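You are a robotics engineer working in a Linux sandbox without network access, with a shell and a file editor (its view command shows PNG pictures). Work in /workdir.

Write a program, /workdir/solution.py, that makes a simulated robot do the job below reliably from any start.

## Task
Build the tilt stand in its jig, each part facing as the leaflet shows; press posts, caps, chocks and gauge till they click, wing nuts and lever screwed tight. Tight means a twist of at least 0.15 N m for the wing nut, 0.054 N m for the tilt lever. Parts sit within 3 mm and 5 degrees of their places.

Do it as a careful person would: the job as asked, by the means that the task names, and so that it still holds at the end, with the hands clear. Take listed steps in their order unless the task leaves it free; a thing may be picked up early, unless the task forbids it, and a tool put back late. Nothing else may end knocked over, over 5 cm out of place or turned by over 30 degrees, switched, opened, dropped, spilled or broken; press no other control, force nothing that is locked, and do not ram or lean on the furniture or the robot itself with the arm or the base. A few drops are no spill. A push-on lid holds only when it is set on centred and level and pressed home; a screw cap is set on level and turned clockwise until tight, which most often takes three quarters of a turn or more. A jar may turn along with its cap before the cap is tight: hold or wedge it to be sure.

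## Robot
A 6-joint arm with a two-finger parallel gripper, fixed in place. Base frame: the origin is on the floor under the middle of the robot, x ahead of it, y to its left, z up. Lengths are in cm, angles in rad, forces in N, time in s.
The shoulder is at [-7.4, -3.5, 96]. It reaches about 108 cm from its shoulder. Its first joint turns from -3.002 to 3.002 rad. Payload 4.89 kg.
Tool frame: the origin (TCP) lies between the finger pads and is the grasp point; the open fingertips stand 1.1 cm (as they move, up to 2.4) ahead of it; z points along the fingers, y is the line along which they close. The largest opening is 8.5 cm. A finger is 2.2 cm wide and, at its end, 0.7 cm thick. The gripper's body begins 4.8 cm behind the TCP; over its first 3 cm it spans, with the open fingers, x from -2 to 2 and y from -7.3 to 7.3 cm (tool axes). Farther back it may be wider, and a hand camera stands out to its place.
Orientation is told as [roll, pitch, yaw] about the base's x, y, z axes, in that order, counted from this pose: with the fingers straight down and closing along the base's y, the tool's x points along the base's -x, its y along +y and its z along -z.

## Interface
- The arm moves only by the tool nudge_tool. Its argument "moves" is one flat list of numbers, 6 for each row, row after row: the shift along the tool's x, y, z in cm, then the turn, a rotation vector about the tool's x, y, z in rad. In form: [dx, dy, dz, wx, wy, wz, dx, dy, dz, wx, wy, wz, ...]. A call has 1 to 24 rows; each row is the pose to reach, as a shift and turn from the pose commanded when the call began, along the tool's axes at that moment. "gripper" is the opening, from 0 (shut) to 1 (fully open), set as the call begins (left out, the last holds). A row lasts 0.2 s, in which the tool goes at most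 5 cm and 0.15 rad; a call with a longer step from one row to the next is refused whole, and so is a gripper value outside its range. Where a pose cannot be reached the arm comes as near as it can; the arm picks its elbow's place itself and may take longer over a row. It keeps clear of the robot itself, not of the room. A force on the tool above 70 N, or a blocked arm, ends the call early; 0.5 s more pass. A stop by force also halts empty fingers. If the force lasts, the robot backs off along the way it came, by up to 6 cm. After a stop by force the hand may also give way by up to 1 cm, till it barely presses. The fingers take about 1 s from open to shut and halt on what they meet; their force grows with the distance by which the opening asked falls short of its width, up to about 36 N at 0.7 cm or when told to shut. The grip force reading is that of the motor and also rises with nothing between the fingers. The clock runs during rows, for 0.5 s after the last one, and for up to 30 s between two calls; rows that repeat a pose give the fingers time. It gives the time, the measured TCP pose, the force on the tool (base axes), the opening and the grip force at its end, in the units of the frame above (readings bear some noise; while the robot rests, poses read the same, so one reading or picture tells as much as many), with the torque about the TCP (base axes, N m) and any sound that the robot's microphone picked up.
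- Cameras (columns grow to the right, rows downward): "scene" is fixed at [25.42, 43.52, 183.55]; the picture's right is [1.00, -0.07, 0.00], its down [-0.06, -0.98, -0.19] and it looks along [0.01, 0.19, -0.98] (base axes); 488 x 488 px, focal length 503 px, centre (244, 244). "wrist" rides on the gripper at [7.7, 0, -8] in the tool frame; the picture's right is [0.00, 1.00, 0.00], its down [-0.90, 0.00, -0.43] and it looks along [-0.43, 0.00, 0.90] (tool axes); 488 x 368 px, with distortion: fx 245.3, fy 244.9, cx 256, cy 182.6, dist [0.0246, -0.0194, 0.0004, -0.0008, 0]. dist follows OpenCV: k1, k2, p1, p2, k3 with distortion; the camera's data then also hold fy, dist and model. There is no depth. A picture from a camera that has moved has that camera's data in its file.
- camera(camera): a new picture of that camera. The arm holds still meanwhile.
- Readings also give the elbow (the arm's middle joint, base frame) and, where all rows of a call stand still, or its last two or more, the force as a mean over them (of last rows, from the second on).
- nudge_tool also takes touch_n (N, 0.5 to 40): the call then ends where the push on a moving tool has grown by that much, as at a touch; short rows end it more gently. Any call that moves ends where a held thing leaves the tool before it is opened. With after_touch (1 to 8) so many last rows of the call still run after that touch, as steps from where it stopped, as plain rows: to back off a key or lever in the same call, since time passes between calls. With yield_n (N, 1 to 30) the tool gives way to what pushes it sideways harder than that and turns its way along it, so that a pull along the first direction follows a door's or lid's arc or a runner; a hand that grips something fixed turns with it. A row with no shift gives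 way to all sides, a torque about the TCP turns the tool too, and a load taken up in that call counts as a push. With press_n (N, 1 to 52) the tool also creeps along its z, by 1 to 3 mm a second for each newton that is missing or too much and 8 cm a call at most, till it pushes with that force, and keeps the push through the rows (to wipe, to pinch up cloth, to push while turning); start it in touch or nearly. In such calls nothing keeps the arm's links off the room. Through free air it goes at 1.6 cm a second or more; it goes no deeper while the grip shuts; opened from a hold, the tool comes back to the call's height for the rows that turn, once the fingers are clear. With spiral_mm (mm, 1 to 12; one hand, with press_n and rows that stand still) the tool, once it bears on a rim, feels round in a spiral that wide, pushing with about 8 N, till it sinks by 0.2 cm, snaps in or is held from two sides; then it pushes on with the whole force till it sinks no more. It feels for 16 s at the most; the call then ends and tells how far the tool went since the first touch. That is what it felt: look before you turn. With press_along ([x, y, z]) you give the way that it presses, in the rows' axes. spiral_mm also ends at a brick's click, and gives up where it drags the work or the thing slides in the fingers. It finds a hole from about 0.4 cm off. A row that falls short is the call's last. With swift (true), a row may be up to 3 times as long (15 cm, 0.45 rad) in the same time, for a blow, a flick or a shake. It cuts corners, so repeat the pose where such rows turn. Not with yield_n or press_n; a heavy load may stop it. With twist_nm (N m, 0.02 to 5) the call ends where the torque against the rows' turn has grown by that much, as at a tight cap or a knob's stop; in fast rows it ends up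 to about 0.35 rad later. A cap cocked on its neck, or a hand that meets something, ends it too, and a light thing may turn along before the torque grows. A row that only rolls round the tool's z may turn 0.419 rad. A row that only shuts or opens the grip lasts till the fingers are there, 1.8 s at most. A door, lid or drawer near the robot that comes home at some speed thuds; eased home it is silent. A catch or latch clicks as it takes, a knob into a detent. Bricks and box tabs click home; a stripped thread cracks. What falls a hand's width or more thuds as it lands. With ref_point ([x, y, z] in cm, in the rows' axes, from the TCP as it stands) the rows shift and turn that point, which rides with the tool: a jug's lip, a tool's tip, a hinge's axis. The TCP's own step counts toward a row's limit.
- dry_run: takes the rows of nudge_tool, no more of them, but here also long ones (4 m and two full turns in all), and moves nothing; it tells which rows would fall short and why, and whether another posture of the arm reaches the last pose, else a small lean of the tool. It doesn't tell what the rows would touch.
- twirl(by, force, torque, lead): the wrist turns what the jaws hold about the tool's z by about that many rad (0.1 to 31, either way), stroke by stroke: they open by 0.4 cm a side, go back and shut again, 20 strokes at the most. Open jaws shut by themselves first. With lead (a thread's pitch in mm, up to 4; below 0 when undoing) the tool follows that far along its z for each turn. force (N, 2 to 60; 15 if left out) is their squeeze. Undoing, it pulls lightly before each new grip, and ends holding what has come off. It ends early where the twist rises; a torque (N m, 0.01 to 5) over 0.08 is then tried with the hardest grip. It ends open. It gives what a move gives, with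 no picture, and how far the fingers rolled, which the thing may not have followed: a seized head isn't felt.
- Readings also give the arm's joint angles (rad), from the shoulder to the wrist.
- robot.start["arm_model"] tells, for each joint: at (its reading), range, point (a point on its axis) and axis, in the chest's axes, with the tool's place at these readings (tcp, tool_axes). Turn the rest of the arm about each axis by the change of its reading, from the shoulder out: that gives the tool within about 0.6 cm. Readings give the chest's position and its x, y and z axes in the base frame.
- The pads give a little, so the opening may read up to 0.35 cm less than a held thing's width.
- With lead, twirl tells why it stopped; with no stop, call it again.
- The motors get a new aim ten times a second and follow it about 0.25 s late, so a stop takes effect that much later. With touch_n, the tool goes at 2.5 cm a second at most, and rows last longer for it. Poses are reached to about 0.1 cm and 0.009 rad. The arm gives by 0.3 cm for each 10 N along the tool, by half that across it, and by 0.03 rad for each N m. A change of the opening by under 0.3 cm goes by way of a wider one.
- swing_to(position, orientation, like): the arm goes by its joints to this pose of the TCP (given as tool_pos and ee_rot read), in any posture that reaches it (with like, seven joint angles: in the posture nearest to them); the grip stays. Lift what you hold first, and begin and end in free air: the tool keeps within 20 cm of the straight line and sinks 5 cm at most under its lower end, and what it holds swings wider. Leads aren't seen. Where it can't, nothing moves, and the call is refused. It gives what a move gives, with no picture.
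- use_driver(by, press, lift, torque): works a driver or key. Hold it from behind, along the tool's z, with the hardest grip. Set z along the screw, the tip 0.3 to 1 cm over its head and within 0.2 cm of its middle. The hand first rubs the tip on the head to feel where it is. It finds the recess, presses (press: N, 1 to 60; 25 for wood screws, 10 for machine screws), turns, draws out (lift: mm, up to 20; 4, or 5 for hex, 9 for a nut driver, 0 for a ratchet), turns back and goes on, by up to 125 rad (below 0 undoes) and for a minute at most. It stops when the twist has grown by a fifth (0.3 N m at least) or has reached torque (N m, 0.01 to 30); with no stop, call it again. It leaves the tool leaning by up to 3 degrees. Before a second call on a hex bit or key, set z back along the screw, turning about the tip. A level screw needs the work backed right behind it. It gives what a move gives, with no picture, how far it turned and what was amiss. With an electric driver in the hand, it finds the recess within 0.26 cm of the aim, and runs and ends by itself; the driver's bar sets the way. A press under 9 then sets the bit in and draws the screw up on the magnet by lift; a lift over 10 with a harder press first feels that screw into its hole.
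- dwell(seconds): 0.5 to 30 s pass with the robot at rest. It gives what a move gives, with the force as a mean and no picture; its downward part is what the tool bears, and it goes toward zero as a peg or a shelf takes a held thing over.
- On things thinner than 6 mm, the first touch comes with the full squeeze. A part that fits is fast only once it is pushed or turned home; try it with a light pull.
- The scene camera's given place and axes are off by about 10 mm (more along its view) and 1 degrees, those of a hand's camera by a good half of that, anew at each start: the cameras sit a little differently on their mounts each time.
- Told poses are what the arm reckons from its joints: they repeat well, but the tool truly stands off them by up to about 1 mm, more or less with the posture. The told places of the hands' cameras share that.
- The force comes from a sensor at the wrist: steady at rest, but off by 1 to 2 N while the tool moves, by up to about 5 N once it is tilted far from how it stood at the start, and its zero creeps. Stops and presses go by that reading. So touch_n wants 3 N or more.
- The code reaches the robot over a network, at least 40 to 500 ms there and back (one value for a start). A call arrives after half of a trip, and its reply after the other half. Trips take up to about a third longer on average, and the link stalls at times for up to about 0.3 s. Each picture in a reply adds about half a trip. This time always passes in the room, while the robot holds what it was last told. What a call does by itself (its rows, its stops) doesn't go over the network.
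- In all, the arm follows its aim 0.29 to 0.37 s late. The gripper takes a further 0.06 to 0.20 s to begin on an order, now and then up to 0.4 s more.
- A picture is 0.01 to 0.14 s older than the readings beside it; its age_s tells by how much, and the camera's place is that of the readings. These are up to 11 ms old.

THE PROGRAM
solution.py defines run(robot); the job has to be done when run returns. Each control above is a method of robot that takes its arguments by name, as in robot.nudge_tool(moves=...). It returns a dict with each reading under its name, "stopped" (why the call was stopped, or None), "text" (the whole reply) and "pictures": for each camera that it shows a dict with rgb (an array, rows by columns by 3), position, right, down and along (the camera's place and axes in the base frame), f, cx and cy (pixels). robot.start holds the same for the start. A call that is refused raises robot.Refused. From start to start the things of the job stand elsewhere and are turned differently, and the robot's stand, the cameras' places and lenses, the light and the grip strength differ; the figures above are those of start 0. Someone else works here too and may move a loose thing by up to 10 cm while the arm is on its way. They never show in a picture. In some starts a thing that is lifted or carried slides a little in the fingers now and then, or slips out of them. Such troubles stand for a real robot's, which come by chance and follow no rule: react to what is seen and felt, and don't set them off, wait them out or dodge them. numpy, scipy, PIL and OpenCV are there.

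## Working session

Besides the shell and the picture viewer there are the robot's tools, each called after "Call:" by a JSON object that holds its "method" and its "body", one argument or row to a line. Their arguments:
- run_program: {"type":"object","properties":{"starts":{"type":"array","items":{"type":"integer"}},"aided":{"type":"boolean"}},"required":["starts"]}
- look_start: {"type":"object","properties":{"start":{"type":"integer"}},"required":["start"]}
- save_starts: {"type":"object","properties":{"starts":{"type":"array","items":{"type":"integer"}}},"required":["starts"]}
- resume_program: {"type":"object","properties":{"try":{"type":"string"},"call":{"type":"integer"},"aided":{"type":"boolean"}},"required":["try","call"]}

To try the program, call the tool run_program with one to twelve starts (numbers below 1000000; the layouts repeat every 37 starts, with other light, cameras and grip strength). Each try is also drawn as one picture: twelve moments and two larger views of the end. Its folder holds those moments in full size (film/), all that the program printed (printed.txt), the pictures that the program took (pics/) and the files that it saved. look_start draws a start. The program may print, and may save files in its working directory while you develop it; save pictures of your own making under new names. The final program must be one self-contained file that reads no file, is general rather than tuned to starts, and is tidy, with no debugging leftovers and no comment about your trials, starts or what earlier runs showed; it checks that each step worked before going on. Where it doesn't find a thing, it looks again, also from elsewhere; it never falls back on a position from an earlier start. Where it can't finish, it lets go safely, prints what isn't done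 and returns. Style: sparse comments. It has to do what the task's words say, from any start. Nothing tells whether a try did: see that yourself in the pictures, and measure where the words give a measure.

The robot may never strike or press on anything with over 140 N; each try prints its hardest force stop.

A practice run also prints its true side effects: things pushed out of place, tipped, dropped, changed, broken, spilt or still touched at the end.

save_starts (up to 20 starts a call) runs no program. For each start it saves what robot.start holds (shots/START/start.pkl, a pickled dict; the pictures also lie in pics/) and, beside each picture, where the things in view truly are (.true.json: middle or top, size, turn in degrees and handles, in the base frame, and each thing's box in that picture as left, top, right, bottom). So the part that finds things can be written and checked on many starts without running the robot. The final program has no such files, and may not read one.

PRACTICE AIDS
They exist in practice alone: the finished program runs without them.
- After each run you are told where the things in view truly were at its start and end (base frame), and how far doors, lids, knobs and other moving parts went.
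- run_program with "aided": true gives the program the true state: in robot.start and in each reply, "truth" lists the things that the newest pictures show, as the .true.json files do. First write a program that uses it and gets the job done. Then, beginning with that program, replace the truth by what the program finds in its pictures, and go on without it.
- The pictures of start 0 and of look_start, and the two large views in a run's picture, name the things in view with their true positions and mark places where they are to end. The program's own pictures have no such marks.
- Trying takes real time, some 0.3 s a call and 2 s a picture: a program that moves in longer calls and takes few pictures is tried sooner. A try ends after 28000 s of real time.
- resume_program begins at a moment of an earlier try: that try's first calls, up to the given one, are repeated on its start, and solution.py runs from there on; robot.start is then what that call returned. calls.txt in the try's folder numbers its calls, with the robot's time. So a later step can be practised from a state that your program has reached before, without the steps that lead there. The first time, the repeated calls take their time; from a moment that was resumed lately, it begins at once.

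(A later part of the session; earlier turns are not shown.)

```bash
cd /workdir && cat src/c_view.py src/d_arm.py src/e_jig.py
```

```text
# ---------------------------------------------------------------- pictures

# half-planes in log(red / green), log(green / blue), counted from the board's colour
HUES = {'platform': [(-1, 0, -0.45)], 'chock': [(-0.6, 0.5, -0.275), (-1, 0, 0.7)],
        'upright': [(1, -0.08, -0.58), (-0.62, 1, 0)], 'gauge': [(1, 0, -0.8), (0.62, -1, 0)]}


class View:
    """One picture and the pose of its camera."""

    def __init__(self, pic, frame=HERE):
        self.img = np.ascontiguousarray(pic['rgb']).astype(np.float32)
        self.h, self.w = self.img.shape[:2]
        u, _, vt = np.linalg.svd(np.c_[pic['right'], pic['down'], pic['along']])
        self.T = self.told = inv(frame) @ pose(pic['position'], u @ vt)
        self.f = self.told_f = np.array([pic['f'], pic.get('fy', pic['f'])])
        self.c = np.array([pic['cx'], pic['cy']]) - 0.5
        self.dist = np.array(pic.get('dist', np.zeros(5)), float)
        self.free = np.ones((self.h, self.w), bool)
        self.tool = self.opening = None
        self.colours = {}
        r, g, b = cv2.split(np.log(cv2.GaussianBlur(self.img, (0, 0), 0.5) + 3))
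        self.tone, self.tint = cv2.merge([r - g, g - b, (r + g + b) / 3]), np.zeros(3, np.float32)

    @property
    def eye(self):
        return self.T[:3, 3]

    def project(self, points):
        """Pixels of points given in the camera's frame."""
        z = np.maximum(points[..., 2], 0.3)
        x, y = points[..., 0] / z, points[..., 1] / z
        k1, k2, p1, p2, k3 = self.dist
        r = np.minimum(x * x + y * y, 2.0)
        return np.stack([x * k + 2 * p1 * x * y + p2 * (r + 2 * x * x),
                         y * k + 2 * p2 * x * y + p1 * (r + 2 * y * y)], -1) * self.f + self.c

    def pixel(self, points):
        return self.project(apply(inv(self.T), points))

    def rays(self, uv):
        K = np.array([[self.f[0], 0, self.c[0]], [0, self.f[1], self.c[1]], [0, 0, 1]])
        xy = cv2.undistortPoints(np.asarray(uv, float).reshape(-1, 1, 2), K, self.dist).reshape(-1, 2)
        return unit(np.c_[xy, np.ones(len(xy))]) @ self.T[:3, :3].T

    def sees(self, uv, margin=3):
        u, v = np.round(uv[..., 0]).astype(int), np.round(uv[..., 1]).astype(int)
        inside = (u >= margin) & (u < self.w - margin) & (v >= margin) & (v < self.h - margin)
        return inside & self.free[v.clip(0, self.h - 1), u.clip(0, self.w - 1)]

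    def colour(self, kind):
        """Where the picture has the colour of that kind of part, between 0 and 1."""
        if kind not in self.colours:
            red, yellow, _ = cv2.split(self.tone - self.tint)
            margin = np.min([a * red + b * yellow + c for a, b, c in HUES[kind]], 0)
            self.colours[kind] = np.clip(0.5 + 4 * margin, 0, 1)
        return self.colours[kind]

    def stencil(self, kind):
        return cv2.merge([60 * self.colour(kind)] * 2)

    def cover(self, things, grow=0):
        """The pixels covered by (solids, pose) pairs."""
        mask = np.zeros((self.h, self.w), np.uint8)
        for solids, T in things:
            for solid in solids:
                p = apply(inv(self.T) @ T, solid.corners)
                if p[:, 2].max() > 1:
                    uv = np.round(self.project(p).clip(-2000, 2000) * 8).astype(np.int32)
                    cv2.fillConvexPoly(mask, cv2.convexHull(uv), 1, shift=3)
        return cv2.dilate(mask, np.ones((2 * grow + 1,) * 2, np.uint8)) > 0

    def hide_fingers(self, tool, grow=3):
        fingers = [s for s in hand(self.opening).solids if s.tag != 'body']
        self.free = ~self.cover([(fingers, tool)], grow)


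def sample(img, uv, border=cv2.BORDER_REPLICATE):
    uv = np.asarray(uv, np.float32)
    flat = uv.reshape(-1, 2)
    padded = np.resize(flat, (-(-len(flat) // 1024), 1024, 2)) if len(flat) > 1024 else flat[None]
    out = cv2.remap(img, padded, None, cv2.INTER_LINEAR, borderMode=border)
    return out.reshape((-1,) + img.shape[2:])[:len(flat)].reshape(uv.shape[:-1] + img.shape[2:])


class Edges:
    """The edges of a shape at pose T as one view should show them, and the picture's edges near them."""

    def __init__(self, view, shape, T, reach, others=(), img=None):
        C = inv(view.T) @ T
        idx, outline = shape.visible(inv(C)[:3, 3])
        p = apply(C, shape.point[idx])
        uv = view.project(p)
        along = view.project(p + 0.01 * shape.tangent[idx] @ C[:3, :3].T) - uv
        stretch = np.linalg.norm(along, axis=1) * p[:, 2] / (0.01 * view.f[0])
        ok = view.sees(uv) & (p[:, 2] > 2) & (stretch > 0.25)
        for other, To in others:
            if ok.any():
                O = inv(To) @ view.T
                ok[ok] = other.entry(O[:3, 3], apply(O, p[ok]), 0.1) > 1
        self.idx, self.p, self.uv, self.outline, self.C = idx[ok], p[ok], uv[ok], outline[ok], C
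        spacing = shape.length[self.idx] * stretch[ok] * view.f[0] / self.p[:, 2]
        self.weight = np.minimum(spacing / 3, 1)
        along = unit(along[ok])
        self.normal = np.c_[along[:, 1], -along[:, 0]]
        x, y, z = self.p.T
        a, b = (self.normal * view.f).T
        self.grad = np.c_[a / z, b / z, -(a * x + b * y) / z ** 2]
        self.offset = self.strength = np.zeros(0)
        if reach and len(self.idx):
            self.search(view.img if img is None else img, along, reach)

    def search(self, img, along, reach):
        s = np.arange(-reach - 1.5, reach + 1.6, 0.5)
        line = self.uv[:, None] + self.normal[:, None] * s[:, None]
        colour = sample(img, [line - along[:, None], line, line + along[:, None]]).mean(0)
        mean, change = colour.mean(1), colour[:, 3:] - colour[:, :-3]
        # a change of hue counts for more than one of brightness, which may be a shadow
        shade = np.einsum('nsc,nc->ns', change, unit(mean))
        step = np.sqrt(np.maximum(4 * (change ** 2).sum(2) - 3 * shade ** 2, 0))
        mid = (s[3:] + s[:-3])[1:-1] / 2
        before, here, after = step[:, :-2], step[:, 1:-1], step[:, 2:]
        peak = (here >= before) & (here > after)
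        best = np.argmax(peak * np.sqrt(here) * np.exp(-0.5 * (mid / (0.6 * reach)) ** 2), axis=1)
        row = np.arange(len(best))
        a, b, c = before[row, best], here[row, best], after[row, best]
        self.offset = mid[best] + np.clip(0.25 * (c - a) / np.maximum(2 * b - a - c, 1e-3), -0.25, 0.25)
        self.strength = peak[row, best] * b ** 3 / (b ** 3 + (5 + 0.04 * mean.mean(1)) ** 3)

    def pull(self, scale):
        return self.weight * self.strength / (1 + (self.offset / scale) ** 2) ** 2

    def by_object(self, centre):
        """How the edges move with a twist of the object about a point of its own frame."""
        g = self.grad @ self.C[:3, :3]
        return np.c_[g, np.cross(apply(inv(self.C), self.p) - centre, g)]

    def by_camera(self):
        return -np.c_[self.grad, np.cross(self.p, self.grad)]


# ---------------------------------------------------------------- arm

class Kinematics:
    """Closed-form inverse kinematics for the elbow-up posture, sized from the robot's own arm model."""

    def __init__(self, start):
        model = start['arm_model']
        point = np.array(model['point']) + start['chest position']
        axis = np.array(model['axis'])
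        tcp = np.array(model['tcp']) + start['chest position']
        side = axis[1]
        flat = point - np.outer(point @ side, side)
        wrist = point[5] + axis[5] * ((point[6] - point[5]) @ axis[5])
        self.origin = np.r_[point[0, :2], point[1, 2]]
        self.upper, self.fore = norm(flat[3] - flat[1]), norm(flat[4] - flat[3])
        self.link = abs((wrist - point[4]) @ axis[5])
        self.offset = (wrist - self.origin) @ side
        self.hand = norm(tcp - wrist)
        self.limits = np.array(model['range'])[[0, 1, 3, 4, 5, 6]]

    def frame(self, p, z):
        """Joints 1 to 5 for a tool at p pointing along z, the tool's axes at zero roll, and the reach to spare."""
        w = p - self.hand * z - self.origin
        q1 = np.arctan2(w[1], w[0]) - np.arcsin(min(1.0, self.offset / max(norm(w[:2]), 1e-6)))
        out, side = np.array([np.cos(q1), np.sin(q1), 0]), np.array([-np.sin(q1), np.cos(q1), 0])
        link = unit(np.cross(z, side))
        r, h = (w - self.link * link) @ out, (w - self.link * link)[2]
        a, b = self.upper, self.fore
        q3 = np.arccos(np.clip((r * r + h * h - a * a - b * b) / (2 * a * b), -1, 1))
        q2 = np.arctan2(r, h) - np.arctan2(b * np.sin(q3), a + b * np.cos(q3))
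        q4 = q2 + q3 + np.arctan2(link[2], link @ out)
        q5 = np.arccos(np.clip(z @ side, -1, 1))
        return np.array([q1, q2, q3, q4, q5]), np.c_[-link, np.cross(link, z), z], a + b - np.hypot(r, h)

    def solve(self, T):
        q, R, spare = self.frame(T[:3, 3], T[:3, 2])
        return np.r_[q, np.arctan2(T[:3, 0] @ R[:, 1], T[:3, 0] @ R[:, 0])], spare

    def roll(self, T):
        return self.solve(T)[0][5]

    def with_roll(self, p, z, roll):
        return pose(p, self.frame(p, z)[1] @ rz(roll))

    def reaches(self, T, spare=1.0, margin=0.06):
        q, left = self.solve(T)
        others = [0, 1, 3, 4, 5]
        within = (q > self.limits[:, 0] + margin) & (q < self.limits[:, 1] - margin)
        return left > spare and within[others].all() and q[2] < 2.6 and 0.45 < q[4] < PI - 0.45


class Arm:
    """The robot's controls in terms of poses."""

    def __init__(self, robot):
        self.robot = robot
        self.kin = Kinematics(robot.start)
        self.heard = ''
        self.note(robot.start)
        self.aim = self.T
        self.jaw = self.opening

    def note(self, reply):
        self.reply = reply
        self.T = pose(reply['tool_pos'], Rotation.from_euler('xyz', reply['ee_rot']).as_matrix() @ DOWN)
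        self.force, self.torque = np.array(reply['force'], float), np.array(reply['torque'], float)
        self.opening = reply['opening']
        self.stopped = reply['stopped']
        self.short = 'out of reach' in reply['text']
        return reply

    def rows(self, poses, jaw=None, **options):
        back = inv(self.aim)
        moves = [float(x) for T in poses for x in untwist(back @ T)]
        if jaw is not None:
            self.jaw = jaw
            options['gripper'] = float(np.clip(jaw / 8.5, 0, 1))
        self.note(self.robot.nudge_tool(moves=moves, **options))
        self.aim = self.T if self.stopped or self.short or 'press_n' in options or 'yield_n' in options else poses[-1]

    def path(self, start, goal, step=4.0, turn=0.13):
        """A straight line on which the last joint turns evenly, so that it never runs into its stop."""
        r0, r1 = self.kin.roll(start), self.kin.roll(goal)
        lean = rotvec(turn_to(start[:3, 2], goal[:3, 2]))
        count = max(1, int(np.ceil(norm(goal[:3, 3] - start[:3, 3]) / step)))
        while True:
            poses = [self.kin.with_roll(start[:3, 3] * (1 - t) + goal[:3, 3] * t, rot(lean * t) @ start[:3, 2], r0 + (r1 - r0) * t)
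                     for t in np.arange(1, count + 1) / count]
            widest = max(norm(rotvec(inv(a) @ b)) for a, b in zip([start] + poses, poses))
            if widest <= turn:
                return poses
            count = max(count + 1, int(count * widest / turn))

    def move(self, *goals, step=4.0, hold=0, jaw=None, fast=False, **options):
        poses, start = [], self.aim
        for goal in goals:
            poses += self.path(start, goal, 8.0, 0.32) if fast else self.path(start, goal, step)
            start = goal
        if fast:
            options['swift'] = True
        poses += [start] * hold
        for i in range(0, len(poses), 24):
            self.rows(poses[i:i + 24], jaw, **options)
            if self.stopped or self.short:
                return False
        return True

    def wait(self, seconds=0.5):
        self.note(self.robot.dwell(seconds=seconds))

    def picture(self, camera='wrist'):
        return self.robot.camera(camera=camera)['pictures'][camera]


# ---------------------------------------------------------------- finding the jig

BLUE_AREA = Shape([box(BOARD_X, BOARD_Y, (-0.1, 0)), box(11.6, 8.4, (0.2, 0.3))], step=0.6)


def blue_of(view):
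    red, yellow, _ = cv2.split(cv2.GaussianBlur(view.tone, (0, 0), 1.0))
    plain = (red > -0.55) & (view.img.max(2) > 40)
    return (plain & (red + yellow < np.percentile((red + yellow)[plain], 5) + 0.27)).astype(np.float32)


def spot_board(views, middles, yaws, span):
    """The jig's rough pose from the board's colour, tried around each of the middles, and how well it matches."""
    blues = [(2 * blue_of(v) - 1) * v.free for v in views]
    cells = np.stack(np.meshgrid(*[np.arange(-44, 45.0)] * 2), -1)
    templates = []
    for yaw in yaws:
        x, y = np.moveaxis(cells @ rz(yaw)[:2, :2], -1, 0)
        outside = np.maximum(abs(x) - BOARD_X[1], np.maximum(BOARD_Y[0] - y, y - BOARD_Y[1]))
        inside = np.maximum(11.6 - abs(x), 0) * np.maximum(8.4 - abs(y), 0) > 0
        templates.append(np.where(inside, -1, np.where(outside < 0, 1, -1.0 * (outside < 4))).astype(np.float32))
    best = (-1, HERE)
    for middle in middles:
        grid = middle + np.stack(np.meshgrid(*[np.arange(-44.0 - span, 45 + span)] * 2, [0]), -1)[:, :, 0]
        plans = [sample(blue, v.pixel(grid), cv2.BORDER_CONSTANT) for v, blue in zip(views, blues)]
        plan = sum(plans) / np.maximum(1, sum(abs(p) for p in plans))
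        for yaw, template in zip(yaws, templates):
            _, score, _, (i, j) = cv2.minMaxLoc(cv2.matchTemplate(plan, template, cv2.TM_CCORR))
            if score / abs(template).sum() > best[0]:
                best = (score / abs(template).sum(), pose(grid[j + 44, i + 44], rz(yaw)))
    return best


class Lens:
    """What the wrist camera's true place and focal length differ by from the told ones."""

    def __init__(self):
        self.shift, self.zoom, self.offset = np.zeros(6), 0.0, np.zeros(3)
        self.tint = np.zeros(3, np.float32)

    def place(self, view, slack=np.zeros(6)):
        view.T = shifted(view.told, -self.offset) @ twist(self.shift) @ twist(slack)
        view.f = view.told_f * (1 + self.zoom)
        view.tint = self.tint

    def calibrate(self, views, jig):
        """Fits lens and jig to the board's edges; gives the jig's pose in the views' frame and the share of edges found."""
        if len(views) > 3:
            A = np.vstack([np.c_[v.tool[:3, :3], np.eye(3)] for v in views])
            self.offset = np.linalg.lstsq(A, np.concatenate([(v.told - v.tool)[:3, 3] for v in views]), rcond=None)[0][3:]
        sigma = np.r_[3, 3, 3, 0.001, 0.001, 0.05, 1, 1, 1.5, 0.02, 0.02, 0.02, 0.005, ([0.03] * 3 + [0.0012] * 3) * len(views)]
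        x = np.r_[untwist(jig), self.shift, self.zoom, np.zeros(6 * len(views))]
        masks = [cv2.GaussianBlur(blue_of(v), (0, 0), 1)[..., None].repeat(3, 2) * 100 for v in views]
        for reach in (20, 20, 16, 12, 10, 8, 6, 5, 4, 4, 3, 3, 2, 2, 1.5, 1.5):
            H, g, found = np.diag(sigma ** -2), -x / sigma ** 2, []
            for i, view in enumerate(views):
                own = np.arange(13 + 6 * i, 19 + 6 * i)
                self.place(view, x[own])
                view.hide_fingers(view.tool, int(reach) + 2)
                T = twist(x)
                for e in ([Edges(view, BLUE_AREA, T, reach, img=masks[i])] if reach > 5 else
                          [Edges(view, BOARD, T, reach, [(BASE, T)]), Edges(view, BASE, T, reach, [(BOARD, T)])]):
                    A = np.c_[e.by_object(0), e.by_camera(), ((e.uv - view.c) * e.normal).sum(1), e.by_camera()]
                    w = e.pull(reach / 2.5) * min(1, 4 / reach) ** 2
                    cols = np.r_[:13, own]
                    H[np.ix_(cols, cols)] += A.T @ (A * w[:, None])
                    g[cols] += A.T @ (w * e.offset)
                    found.append((w.sum(), e.weight.sum()))
            x += np.linalg.solve(H, g)
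            self.shift, self.zoom = x[6:12].copy(), x[12]
        self.tint = np.median(np.vstack([v.tone[m[..., 0] > 99] for v, m in zip(views, masks)]), 0)
        self.slacks = x[13:].reshape(-1, 6)
        return twist(x), np.divide(*np.sum(found, 0))
```

```bash
cd /workdir && cat src/f_fit.py src/g_bench.py src/x_dev.py src/y_data.py tmp/dev.py
```

```text
# ---------------------------------------------------------------- poses from pictures

FREE = np.array([1, 1, 1, 0.5, 0.5, 0.5])
FLAT = np.array([1, 1, 0.003, 0.001, 0.001, 0.5])


def about(T, centre, x):
    """T moved by the twist x, given in the outer axes about the point centre of its own frame."""
    c = apply(T, centre)
    return pose(c + x[:3], rot(x[3:])) @ pose(-c) @ T


def in_reach(shape, T, others):
    c = apply(T, shape.centre)
    return [(s, To) for s, To in others if norm(apply(To, s.centre) - c) < s.radius + shape.radius + 12]


def refine(shape, T, views, others, sigma=FREE, reaches=(5, 4, 3, 2, 1.5, 1.5), axes=np.eye(3), colour=None):
    """Fits a pose to the edges in the views, or to the outline of a colour.

    sigma tells how far the pose may stray from T along and about the axes.
    """
    x = np.zeros(6)
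    frame = np.kron(np.eye(2), axes)
    prior = frame @ np.diag(np.asarray(sigma, float) ** -2) @ frame.T
    for reach in reaches:
        now = about(T, shape.centre, x)
        H, g = prior.copy(), -prior @ x
        for view in views:
            e = Edges(view, shape, now, reach, others, view.stencil(colour) if colour else None)
            A, w = e.by_object(shape.centre) @ np.kron(np.eye(2), now[:3, :3].T), 4 * e.pull(0.3 + reach / (1.5 if colour else 3))
            if colour:
                w *= e.outline & (shape.tags[e.idx] != 'steel')
            H += A.T @ (A * w[:, None])
            g += A.T @ (w * e.offset)
        x = x + np.linalg.solve(H, g)
    return about(T, shape.centre, x)


def evidence(shape, T, views, others):
    """The length of edge that the views confirm at that pose, and the length that they should show."""
    edges = [Edges(view, shape, T, 2.5, others) for view in views]
    return (sum((e.weight * e.strength * np.exp(-0.5 * (e.offset / 0.75) ** 2)).sum() for e in edges),
            sum(e.weight.sum() for e in edges) + 1e-6)


def gap(shape, T, others):
    """The least distance between a shape and the others, negative where they overlap."""
    least = 9.0
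    points, c = apply(T, shape.hull), apply(T, shape.centre)
    for other, To in others:
        back = inv(To)
        if other.depth(apply(back, c)) < shape.radius + least:
            least = min(least, other.depth(apply(back, points)).min())
            near = apply(inv(T) @ To, other.hull)
            near = near[np.all((near > shape.lo - least) & (near < shape.hi + least), axis=1)]
            if len(near):
                least = min(least, shape.depth(near).min())
    return least


@functools.lru_cache(None)
def attitudes(kind):
    """Rotations that cover the ways a part can lie, each look once."""
    k = np.arange(130) + 0.5
    z = 1 - k / 65
    ups = np.vstack([EZ, EX, EY, -EZ, -EX, -EY, np.c_[np.cos(2.4 * k), np.sin(2.4 * k), 0 * k] * np.sqrt(1 - z * z)[:, None] + np.outer(z, EZ)])
    if kind in ROUND:
        ups = np.c_[np.hypot(ups[:, 0], ups[:, 1]), 0 * ups[:, 0], ups[:, 2]]
    kept = []
    for up in ups[ups[:, 2] > (0.93 if kind == 'platform' else -2)]:
        if all(up @ R @ other < 0.975 for other in kept for R in LOOKALIKE[kind]):
            kept.append(up)
    yaws = np.arange(0, 2 * PI, PI / (30 if kind == 'platform' else 15))
    return np.array([rz(yaw) @ (turn_to(up, EZ) if up[2] > -0.99 else HALF_TURNS[2]) for up in kept for yaw in yaws])


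def guesses(kind, centre, views, fixed, count, spread=5):
    """Rough poses around centre whose edges run along those of the pictures, the best first."""
    shape, turns = SHAPES[kind], attitudes(kind)
    size, bins = 12, 8
    cell = shape.radius / (size - 2)
    pick = np.linspace(0, len(shape.point) - 1, min(len(shape.point), 400)).astype(int)
    shifts = np.stack(np.meshgrid(*[np.arange(-spread, spread + 1.0)] * 3), -1).reshape(-1, 3)
    shifts = shifts[np.linalg.norm(shifts, axis=1) <= spread]
    total = np.zeros((len(turns), len(shifts)), np.float32)
    for view in views:
        distance = norm(centre - view.eye)
        R = turn_to(view.T[:3, 2], unit(centre - view.eye)) @ view.T[:3, :3]
        ticks = np.arange(-2 * (size + spread), 2 * (size + spread) + 1) * cell / 2
        uv = view.pixel(centre + np.stack(np.meshgrid(ticks, ticks), -1) @ R[:, :2].T)
        blur = max(0.5, 0.3 * cell * view.f[0] / distance)
        source = view.colour(kind)[..., None] * 0.7 if kind in HUES else view.tone * np.float32([1.5, 1.5, 1])
        patch = sample(cv2.GaussianBlur(source, (0, 0), blur), uv).reshape(len(ticks), len(ticks), -1)
        gy, gx = np.gradient(patch, axis=(0, 1))
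        xx, xy, yy = (gx * gx).sum(2), (gx * gy).sum(2), (gy * gy).sum(2)
        strong = (xx + yy) / (xx + yy + 0.035 ** 2)
        facing = np.arctan2(2 * xy, xx - yy) / 2
        usable = view.sees(uv)
        if kind not in HUES:
            usable &= sample(seams(view, fixed), uv) < 0.3
        answer = np.array([cv2.GaussianBlur((strong * np.cos(facing - b * PI / bins) ** 6 - 0.16) * usable, (0, 0), 0.9)[::2, ::2]
                           for b in range(bins)], np.float32)
        windows = np.lib.stride_tricks.sliding_window_view(answer, (2 * spread + 1,) * 2, (1, 2)).reshape(-1, (2 * spread + 1) ** 2)
        local = (R.T @ turns).astype(np.float32).transpose(0, 2, 1)
        p, t, n, m = (a[pick].astype(np.float32) @ local for a in (shape.point - shape.centre, shape.tangent, shape.n, shape.m))
        p[..., 2] += distance
        a, b = (p * n).sum(-1) < 0, (p * m).sum(-1) < 0
        o, i = np.nonzero(((a != b) | (a & ~shape.smooth[pick] & (kind not in HUES))) & (shape.tags[pick] != 'steel'))
        p, t = p[o, i], t[o, i]
        col, row = np.clip(np.round(p[:, :2] * distance / p[:, 2:] / cell).astype(int) + size, 0, 2 * size).T
        way = np.round(np.arctan2(t[:, 0], -t[:, 1]) * bins / PI).astype(int) % bins
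        weight = shape.length[pick][i] * np.hypot(t[:, 0], t[:, 1])
        templates = sparse.csr_matrix((weight.astype(np.float32), (o, (way * (2 * size + 1) + row) * (2 * size + 1) + col)), (len(turns), len(windows)))
        col, row = np.round(shifts @ R[:, :2]).astype(int).T + spread
        total += (templates @ windows)[:, row * (2 * spread + 1) + col]
    found = []
    best = total.argmax(1)
    square = abs(turns[:, 2]).max(1) > 0.999
    order = np.argsort(-total.max(1))
    for o in np.r_[order[square[order]][:count // 2], order[:40 * count]]:
        T = pose(centre + shifts[best[o]] * cell - turns[o] @ shape.centre, turns[o])
        if all(not alike(kind, T, other, 2.5 * cell, 0.4) for other in found):
            found.append(T)
            if len(found) == count:
                break
    return found


def seams(view, fixed):
    """A picture of the edges of things that are known already."""
    mask = np.zeros((view.h, view.w), np.float32)
    for shape, T in fixed:
        e = Edges(view, shape, T, 0)
        for uv, along in zip(e.uv, e.normal[:, ::-1] * (-2.5, 2.5)):
            cv2.line(mask, np.round(uv - along).astype(int), np.round(uv + along).astype(int), 1, 2)
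    return mask


def alike(kind, A, B, shift, turn):
    centre = SHAPES[kind].centre
    if norm(apply(A, centre) - apply(B, centre)) > shift:
        return False
    if kind in ROUND:
        return max(A[:3, 2] @ B[:3, :3] @ R[:, 2] for R in LOOKALIKE[kind]) > np.cos(turn)
    return max(np.trace(A[:3, :3].T @ B[:3, :3] @ R) for R in LOOKALIKE[kind]) > 1 + 2 * np.cos(turn)


def outline_match(kind, T, views, others):
    """How well the part's outline at that pose covers the patch of its colour, between 0 and 1."""
    shape = SHAPES[kind]
    both = either = 1e-6
    for view in views:
        drawn = view.cover([([s for s in shape.solids if s.tag != 'steel'], T)])
        rows, cols = np.nonzero(cv2.dilate(drawn.astype(np.uint8), np.ones((13, 13), np.uint8)) & view.free)
        if len(rows):
            seen, drawn = view.colour(kind)[rows, cols], drawn[rows, cols]
            both += (seen * drawn).sum()
            either += np.maximum(seen, drawn).sum()
    return both / either


def rested(kind, T, others):
    """The pose turned flat onto the nearest face and lowered onto what is below; None if it lies askew."""
    shape = SHAPES[kind]
    axis = np.argmax(abs(T[2, :3]))
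    if abs(T[2, axis]) < np.cos(0.17) or (axis != 2 and kind in ROUND):
        return None
    T = about(T, shape.centre, np.r_[0, 0, 0, rotvec(turn_to(T[:3, axis] * np.sign(T[2, axis]), EZ))])
    low = apply(T, shape.corners)[:, 2].min()
    floor = min((TABLE, 0, BASE_TOP), key=lambda z: abs(z - low))
    return shifted(T, EZ * (floor - low)) if abs(floor - low) < 0.35 else None


def merit(kind, T, views, others):
    """How well a pose explains the views and obeys gravity; also the share of its edges that is seen."""
    shape = SHAPES[kind]
    found, due = evidence(shape, T, views, others)
    value = found - 0.3 * due
    if kind in HUES:
        value += due * (outline_match(kind, T, views, others) - 0.8)
    clear = gap(shape, T, others)
    astray = max(0, clear - 0.12, -clear - (0.6 if kind in ROUND else 0.12))
    return value - abs(value) * min(astray, 0.8), found / due


def locate(kind, centre, views, others, count=10, spread=5):
    """The best pose of a part near centre: (merit, share of edges seen, pose)."""
    shape = SHAPES[kind]
    others = in_reach(shape, pose(centre), others)
    results, tried = [], []
    for T in guesses(kind, centre, views, others, count, spread):
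        if kind in HUES:
            T = refine(shape, T, views, (), reaches=(14, 10, 7, 5, 3) if shape.radius > 3 else (5, 3), colour=kind)
        else:
            T = refine(shape, T, views, (), reaches=(6, 4, 3) if shape.radius > 2.5 else (3,))
        if any(alike(kind, T, other, 0.1, 0.04) for other in tried):
            continue
        tried.append(T)
        T = refine(shape, T, views, others, reaches=(3, 2, 2))
        results.append((*merit(kind, T, views, others), T))
    results.sort(key=lambda r: -r[0])
    return max((polish(kind, T, views, others) for _, _, T in results[:3]), key=lambda r: r[0])


def polish(kind, T, views, others):
    shape = SHAPES[kind]
    T = refine(shape, T, views, others, reaches=(2, 2, 1.5, 1.5))
    best = (*merit(kind, T, views, others), T)
    flat = rested(kind, T, others)
    if flat is not None:
        flat = refine(shape, flat, views, others, FLAT, (3, 2, 1.5, 1.5))
        value, share = merit(kind, flat, views, others)
        if value > best[0] - 0.1 * abs(best[0]):
            return max(value, best[0]), share, flat
    return best


# ---------------------------------------------------------------- what lies where

class Part:
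    def __init__(self, kind):
        self.kind, self.shape = kind, SHAPES[kind]
        self.T = None
        self.fitted = False

    @property
    def centre(self):
        return apply(self.T, self.shape.centre)


def ground(x, y):
    board = (abs(x) < BOARD_X[1]) & (y > BOARD_Y[0]) & (y < BOARD_Y[1])
    return np.where((abs(x) < 11.6) & (abs(y) < 8.4), BASE_TOP, np.where(board, 0.0, TABLE))


def oddness(view):
    """How much each pixel stands out from its surroundings, between 0 and 1."""
    red, yellow, light = cv2.split(view.tone - view.tint)
    total = 0
    for layer, scale in ((red + yellow, 0.13), (light, 0.33)):
        levels = np.clip(128 + 50 * layer, 0, 255).astype(np.uint8)
        total = total + ((levels - cv2.medianBlur(levels, 41).astype(np.float32)) / (50 * scale)) ** 2
    return total / (1 + total)


class Bench:
    """The jig, the leaflet and the parts, as last seen."""

    CELL = 0.25

    def __init__(self):
        self.base = HERE
        self.leaflet = pose((0, 24, TABLE), rot(EX * LEAFLET_LEAN))
        self.parts = [Part(kind) for kind in KIT]
        self.suspects = []
        x, y = np.meshgrid(np.arange(-52, 52, self.CELL), np.arange(-18.5, 32, self.CELL))
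        self.floor = np.stack([x, y, ground(x, y)], -1)

    def things(self, *without):
        return ([(TABLE_TOP, HERE), (BOARD, HERE), (BASE, self.base), (HOLDERS, HERE), (LEAFLET, self.leaflet)]
                + [(p.shape, p.T) for p in self.parts if p.T is not None and p not in without])

    def missing(self):
        return [p for p in self.parts if p.T is None]

    def find_leaflet(self, views):
        across = np.arange(-20, 21, 2.0)
        sheet = np.array([(x, y, 0) for x in across for y in (0.5, 2, 4, 7)] + [(x, y, 0) for x in (-20.5, 20.5) for y in range(1, 14)])
        beside = np.array([(x, -1.2, 0) for x in across] + [(x, y, 0) for x in (-22, 22) for y in range(1, 14)])
        shifts = np.stack(np.meshgrid(np.arange(-14, 14.1), np.arange(18, 34, 0.7), [TABLE]), -1).reshape(-1, 1, 3)
        whites = []
        for view in views:
            red, yellow, light = cv2.split(view.tone - view.tint)
            whites.append(cv2.GaussianBlur(((abs(red + yellow - 0.48) < 0.2) & (light > -0.2) & view.free).astype(np.float32), (0, 0), 2))
        best = (-np.inf, None)
        for yaw in np.arange(-0.28, 0.29, 0.04):
            R = rz(yaw) @ rot(EX * LEAFLET_LEAN)
            score = sum(sign * sample(white, view.pixel(points @ R.T + shifts), cv2.BORDER_CONSTANT).mean(1)
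                        for view, white in zip(views, whites) for sign, points in ((1, sheet), (-1, beside)))
            if score.max() > best[0]:
                best = (score.max(), pose(shifts[score.argmax(), 0], R))
        self.leaflet = best[1]

    def votes(self, views, layers, height, blur):
        """A map of the bench: how far the views agree that something of the layer stands there."""
        total, count = 0, 0
        for view, layer in zip(views, layers):
            known = [([s for s in shape.solids if s.tag not in ('table', 'board', 'base')], T) for shape, T in self.things()]
            usable = (view.free & ~view.cover(known, 2)).astype(np.float32)
            uv = view.pixel(self.floor + EZ * height)
            total, count = total + sample(layer * usable, uv, cv2.BORDER_CONSTANT), count + sample(usable, uv, cv2.BORDER_CONSTANT)
        return cv2.GaussianBlur(total / (count + 0.6), (0, 0), blur / self.CELL)

    def peaks(self, votes, least, apart):
        rows, cols = np.nonzero((votes == ndimage.maximum_filter(votes, int(2 * apart / self.CELL) + 1)) & (votes > least))
        order = np.argsort(-votes[rows, cols])
        return self.floor[rows[order], cols[order]]

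    def viewing(self, views, point, most=4):
        """The nearest views that show a point."""
        def shows(view):
            uv = view.pixel(point + np.vstack([np.eye(3), -np.eye(3)]))
            return view.sees(uv, 6).sum() >= 5 and not any(
                shape.entry(apply(inv(T), view.eye), apply(inv(T), point[None] + EZ))[0] < 1 for shape, T in self.things()[:5])
        return sorted(filter(shows, views), key=lambda v: norm(v.eye - point))[:most]

    def identify(self, spot, kinds, views, count=6):
        """The kind of part that fits best at a spot on the bench: (merit, share of edges seen, pose, kind)."""
        results = [(-np.inf, 0, None, None)]
        for kind in kinds:
            tall = SHAPES[kind].radius > 2.5
            centre = spot + EZ * (2.0 if tall else 0.9)
            near = self.viewing(views, centre)
            if len(near) > 1:
                results.append((*locate(kind, centre, near, self.things(), count, 8 if tall else 6), kind))
        return max(results, key=lambda r: r[0])

    def claim(self, kind, T):
        next(p for p in self.missing() if p.kind == kind).T = T

    def search(self, views):
        """Looks in the views for every part whose place is not known."""
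        for kind in [p.kind for p in self.missing() if p.kind in HUES]:
            size = SHAPES[kind].radius
            votes = self.votes(views, [v.colour(kind) for v in views], 2.2 if kind == 'platform' else 0.8, size / 4)
            for spot in self.peaks(votes, 0.12, size)[:4]:
                value, share, T, _ = self.identify(spot, [kind], views)
                if share > 0.4 and value > 0:
                    self.claim(kind, T)
                    break
        for kind, homes in HOMES.items():
            for home in homes:
                shape = SHAPES[kind]
                near = self.viewing(views, home + shape.centre)
                if any(p.kind == kind for p in self.missing()) and not any(norm(T[:3, 3] - home) < 1 for _, T in self.things()):
                    T = refine(shape, pose(home), near, (), FLAT * (0.1, 0.1, 10, 1, 1, 0.01), (2, 2, 1.5))
                    if np.divide(*evidence(shape, T, near, self.things())) > 0.5:
                        self.claim(kind, T)
        self.suspects = []
        if not self.missing():
            return
        layers = [oddness(v) * (1 - 0.8 * seams(v, [(BOARD, HERE)])) for v in views]
        for spot in self.peaks(self.votes(views, layers, 0.6, 0.6), 0.2, 1.8)[:16]:
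            kinds = {p.kind for p in self.missing()}
            if not kinds or any(p.shape.depth(apply(inv(p.T), spot + EZ * 0.6)) < 0.9 for p in self.parts if p.T is not None):
                continue
            value, share, T, kind = self.identify(spot, sorted(kinds - set(HUES)), views)
            LOGS.append((spot, kind, round(max(value, -99)), round(share, 2)))
            if share > 0.55 and value > 8:
                self.claim(kind, T)
            else:
                self.suspects.append(spot)
LOGS=[]


import pickle
LOG=[]
class Spy:
    def __init__(s,r): s.r=r; s.start=r.start; s.Refused=r.Refused; s.last=r.start; LOG.append(('start',r.start)); s.tag=''; s.n=0
    def __getattr__(s,name):
        def f(**kw):
            o=getattr(s.r,name)(**kw); s.n+=1
            if name=='camera': LOG.append(('cam:'+s.tag,dict(o,_last=s.last,_n=s.n)))
            else:
                LOG.append((name,dict(o,_kw=kw,_n=s.n)))
                if 'tool_pos' in o: s.last=o
            return o
        return f
def save_log(): pickle.dump(LOG,open('log.pkl','wb'))
def jig_from_truth(T):
    b=[t for t in T if t['name']=='stand base']
    if b: return pose(np.r_[b[0]['centre'][:2],75.8],rz(np.radians(b[0]['yaw'])))
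    ps=[t for t in T if t['name']=='rest post']; R=rz(np.radians(ps[0]['yaw']))
    p=min(ps,key=lambda t:(R.T@t['centre'])[0]); o=np.array(p['centre'])-R@[16,-9,0]; o[2]=75.8
    return pose(o,R)
def vpose(target,d,yaw,tilt):
    R=rz(yaw)@rot([tilt,0,0])@rz(PI/2)@DOWN
    return pose(np.array(target)-R@(np.array([7.7,0,-8])+np.array([-0.431,0,0.902])*d),R)
np.set_printoptions(precision=3,suppress=True,linewidth=170)
import time
KNOWN=('clock','tool_pos','ee_rot','force','torque','opening','gripper_force','joint angles','elbow','joints allow','chest','mean force')
def brief(o,J=np.eye(4)):
    T=inv(J)@pose(o['tool_pos'],Rotation.from_euler('xyz',o['ee_rot']).as_matrix()@DOWN)
    ex=[l for l in o['text'].split('\n') if not l.startswith(KNOWN)]
    return f"t{o['clock']} p{T[:3,3].round(2)} q6 {o['joint angles'][6]} F{(J[:3,:3].T@o.get('mean force',o['force'])).round(1)} M{(J[:3,:3].T@o['torque']).round(3)} w{o['opening']} g{o['gripper_force']} {' | '.join(ex)}"
def run(robot):
    robot=Spy(robot); a=Arm(robot); t0=time.time(); print('wall',time.strftime('%X'))
    tr=robot.start['truth']; J=jig_from_truth(tr); ya=yaw_of(J)
    def lean(T,c):
        out=unit(np.r_[c[:2]-a.kin.origin[:2],0]); ax=np.cross(out,EZ)
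        for l in np.arange(0,1.0,0.05):
            U=pose(c,rot(ax*l))@pose(-c)@T
            if a.kin.reaches(U,0.8): return U
    def look(tag,c,d,yaw,tilt,via=True):
        T=lean(vpose(c,d,yaw,tilt),c)
        if T is None: print('skip',tag,c,yaw); return
        T[2,3]=max(T[2,3],85.2)
        if not a.move(T,hold=1,fast=True): print('stop',brief(a.reply))
        if norm((a.T-a.aim)[:3,3])>0.12: a.aim=a.T
        robot.tag=tag; a.picture()
    a.move(shifted(a.aim,[0,0,2]),jaw=8.5)
    for t,d,y,tl in (([0,1,0],42,0,-0.25),([22,0,0],30,0,0.1),([4,0,0],25,1.5,0.0),([-4,0,0],25,-1.5,0.3),([-24,8,0],30,-0.9,-0.2),([-26,-3,0],28,0.3,-0.45),([-4,-2,0],26,0,0.4)):
        look('survey',apply(J,t),d,ya+y,tl)
    robot.tag='scene'; o=robot.camera(camera='scene')
    things={(t['name'],tuple(t['centre'])):t for t in tr+o['truth']}
    rng=np.random.default_rng(int(abs(a.T[0,3])*1000)); seen=set()
    todo=[]
    for t in things.values():
        n=t['name'].split()[-1]
        if n in ('base','board','leaflet','post','washer'): continue
        if t['tilt']>0 or (n=='nut' and t['centre'][2]<75.5) or (n in('gauge','cap','nut','platform') and n not in seen): todo.append(t); seen.add(n)
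    for t in sorted(todo,key=lambda t:apply(inv(J),t['centre'])[0]):
        n=t['name'].split()[-1]; c=np.array(t['centre']); az=np.arctan2(c[1],c[0]-6)-PI/2
        Y=[1.7,-0.3,-2.3] if n!='platform' else [-0.3,-1.5]
        if a.kin.roll(a.aim)>0: Y=Y[::-1]
        for y in Y: look(json.dumps(t),c,{'platform':26,'upright':21,'lever':20}.get(n,18),az+y,0.25)
    print('done',time.strftime('%X'),time.time()-t0)
    save_log()
import json
import sys,pickle,glob,json,time
sys.path.insert(0,'/workdir/tmp')
from mont import mont
for f in sorted(glob.glob('/workdir/src/[a-w]_*.py')): exec(compile(open(f).read(),f,'exec'))
np.set_printoptions(precision=3,suppress=True,linewidth=170)
def load_log(run):
    L=pickle.load(open(glob.glob(f'/workdir/runs/{run}*/log.pkl')[0],'rb'))
    return [(t[4:],o) for t,o in L if t.startswith('cam:')],L
def overlay(view,items,centre=None,r=50,size=440,gamma=0.7,flip=True):
    if centre is None: x0,y0,w,h=0,0,view.w,view.h
    else:
        c=view.pixel(np.array(centre,float)); x0,y0,w,h=int(c[0])-r,int(c[1])-r,2*r,2*r
    k=size/w
    M=np.array([[k,0,-(x0-0.5)*k-0.5],[0,k,-(y0-0.5)*k-0.5]])
    im=cv2.warpAffine((255*(view.img[...,::-1]/255.)**gamma).astype(np.uint8),M,(size,int(h*k)),flags=cv2.INTER_CUBIC)
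    for it in items:
        e=Edges(view,it[0],it[1],0,others=it[2] if len(it)>2 else ())
        for q,o in zip(e.uv,e.outline):
            q=M@np.r_[q,1]; cv2.circle(im,(int(q[0]*16),int(q[1]*16)),14,(0,255,0) if o else (255,255,0),-1,cv2.LINE_AA,4)
    return im[::-1,::-1].copy() if flip else im
def tool_of(o): return pose(o['tool_pos'],Rotation.from_euler('xyz',o['ee_rot']).as_matrix()@DOWN)
def jig_from_truth(T):
    b=[t for t in T if t['name']=='stand base']
    if b: return pose(np.r_[b[0]['centre'][:2],75.8],rz(np.radians(b[0]['yaw'])))
    ps=[t for t in T if t['name']=='rest post']; R=rz(np.radians(ps[0]['yaw']))
    p=min(ps,key=lambda t:(R.T@t['centre'])[0]); o=np.array(p['centre'])-R@[16,-9,0]; o[2]=75.8
    return pose(o,R)
def wview(o,J):
    v=View(o['pictures']['wrist'],J); v.tool=inv(J)@tool_of(o['_last']); v.opening=o['_last']['opening']; return v
def calibrated(r):
    C,L=load_log(r); st=L[0][1]; v=View(st['pictures']['scene'])
    sc,J=spot_board([v],[v.eye+v.T[:3,2]*d for d in range(80,141,4)],np.arange(0,2*PI,PI/45),36)
    V=[wview(o,J) for t,o in C if t=='survey']; lens=Lens()
    for v in V: v.hide_fingers(v.tool,20)
    sc2,D0=spot_board(V,[EZ*z for z in np.arange(-8,8.1,0.7)],np.arange(-0.1,0.11,0.02),7)
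    D,f=lens.calibrate(V,D0); J=level(J@D); lens.offset=level(D)[:3,:3].T@lens.offset
    E=inv(jig_from_truth(st['truth']))@J
    print(r,round(sc2,2),untwist(inv(D0)@D)[:3],untwist(E),round(f,2),lens.shift,round(lens.zoom,4),'slack',lens.slacks.std(0)*[1,1,1,1e3,1e3,1e3])
    out=[]
    for t,o in C:
        if 'wrist' in o['pictures']: v=wview(o,J); lens.place(v); v.hide_fingers(v.tool); v.tag=t; out.append(v)
    return J,lens,out,C,L
def truth_list(L,J):
    seen={}
    for _,o in L:
        for t in o.get('truth',[]):
            c=apply(inv(J),t['centre']); n=t['name'].split()[-1]
            if n in SHAPES and not any(k==n and norm(c-d)<1 for k,d,_ in seen.values()): seen[len(seen)]=(n,c,t['tilt'])
    return list(seen.values())
def compare(b,tr):
    out=[]
    for n,c,tl in tr:
        P=[p for p in b.parts if p.kind==n and p.T is not None and norm(p.centre-c)<2]
        if not P: out.append(f"MISS {n}{c.round(1)}t{tl} sus{min([norm((s-c)[:2]) for s in b.suspects]+[99]):.1f}"); continue
        p=P[0]; t=min((abs(np.degrees(np.arccos(np.clip((p.T[:3,:3]@R)[2,2],-1,1)))-tl) for R in LOOKALIKE[n]))
        if norm(p.centre-c)>0.3 or t>6: out.append(f"{n} d{norm(p.centre-c):.2f} dt{t:.0f}")
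    out+=[f"FALSE {p.kind}{p.centre.round(1)}" for p in b.parts if p.T is not None and not any(n==p.kind and norm(p.centre-c)<2 for n,c,_ in tr)]
    return out
```

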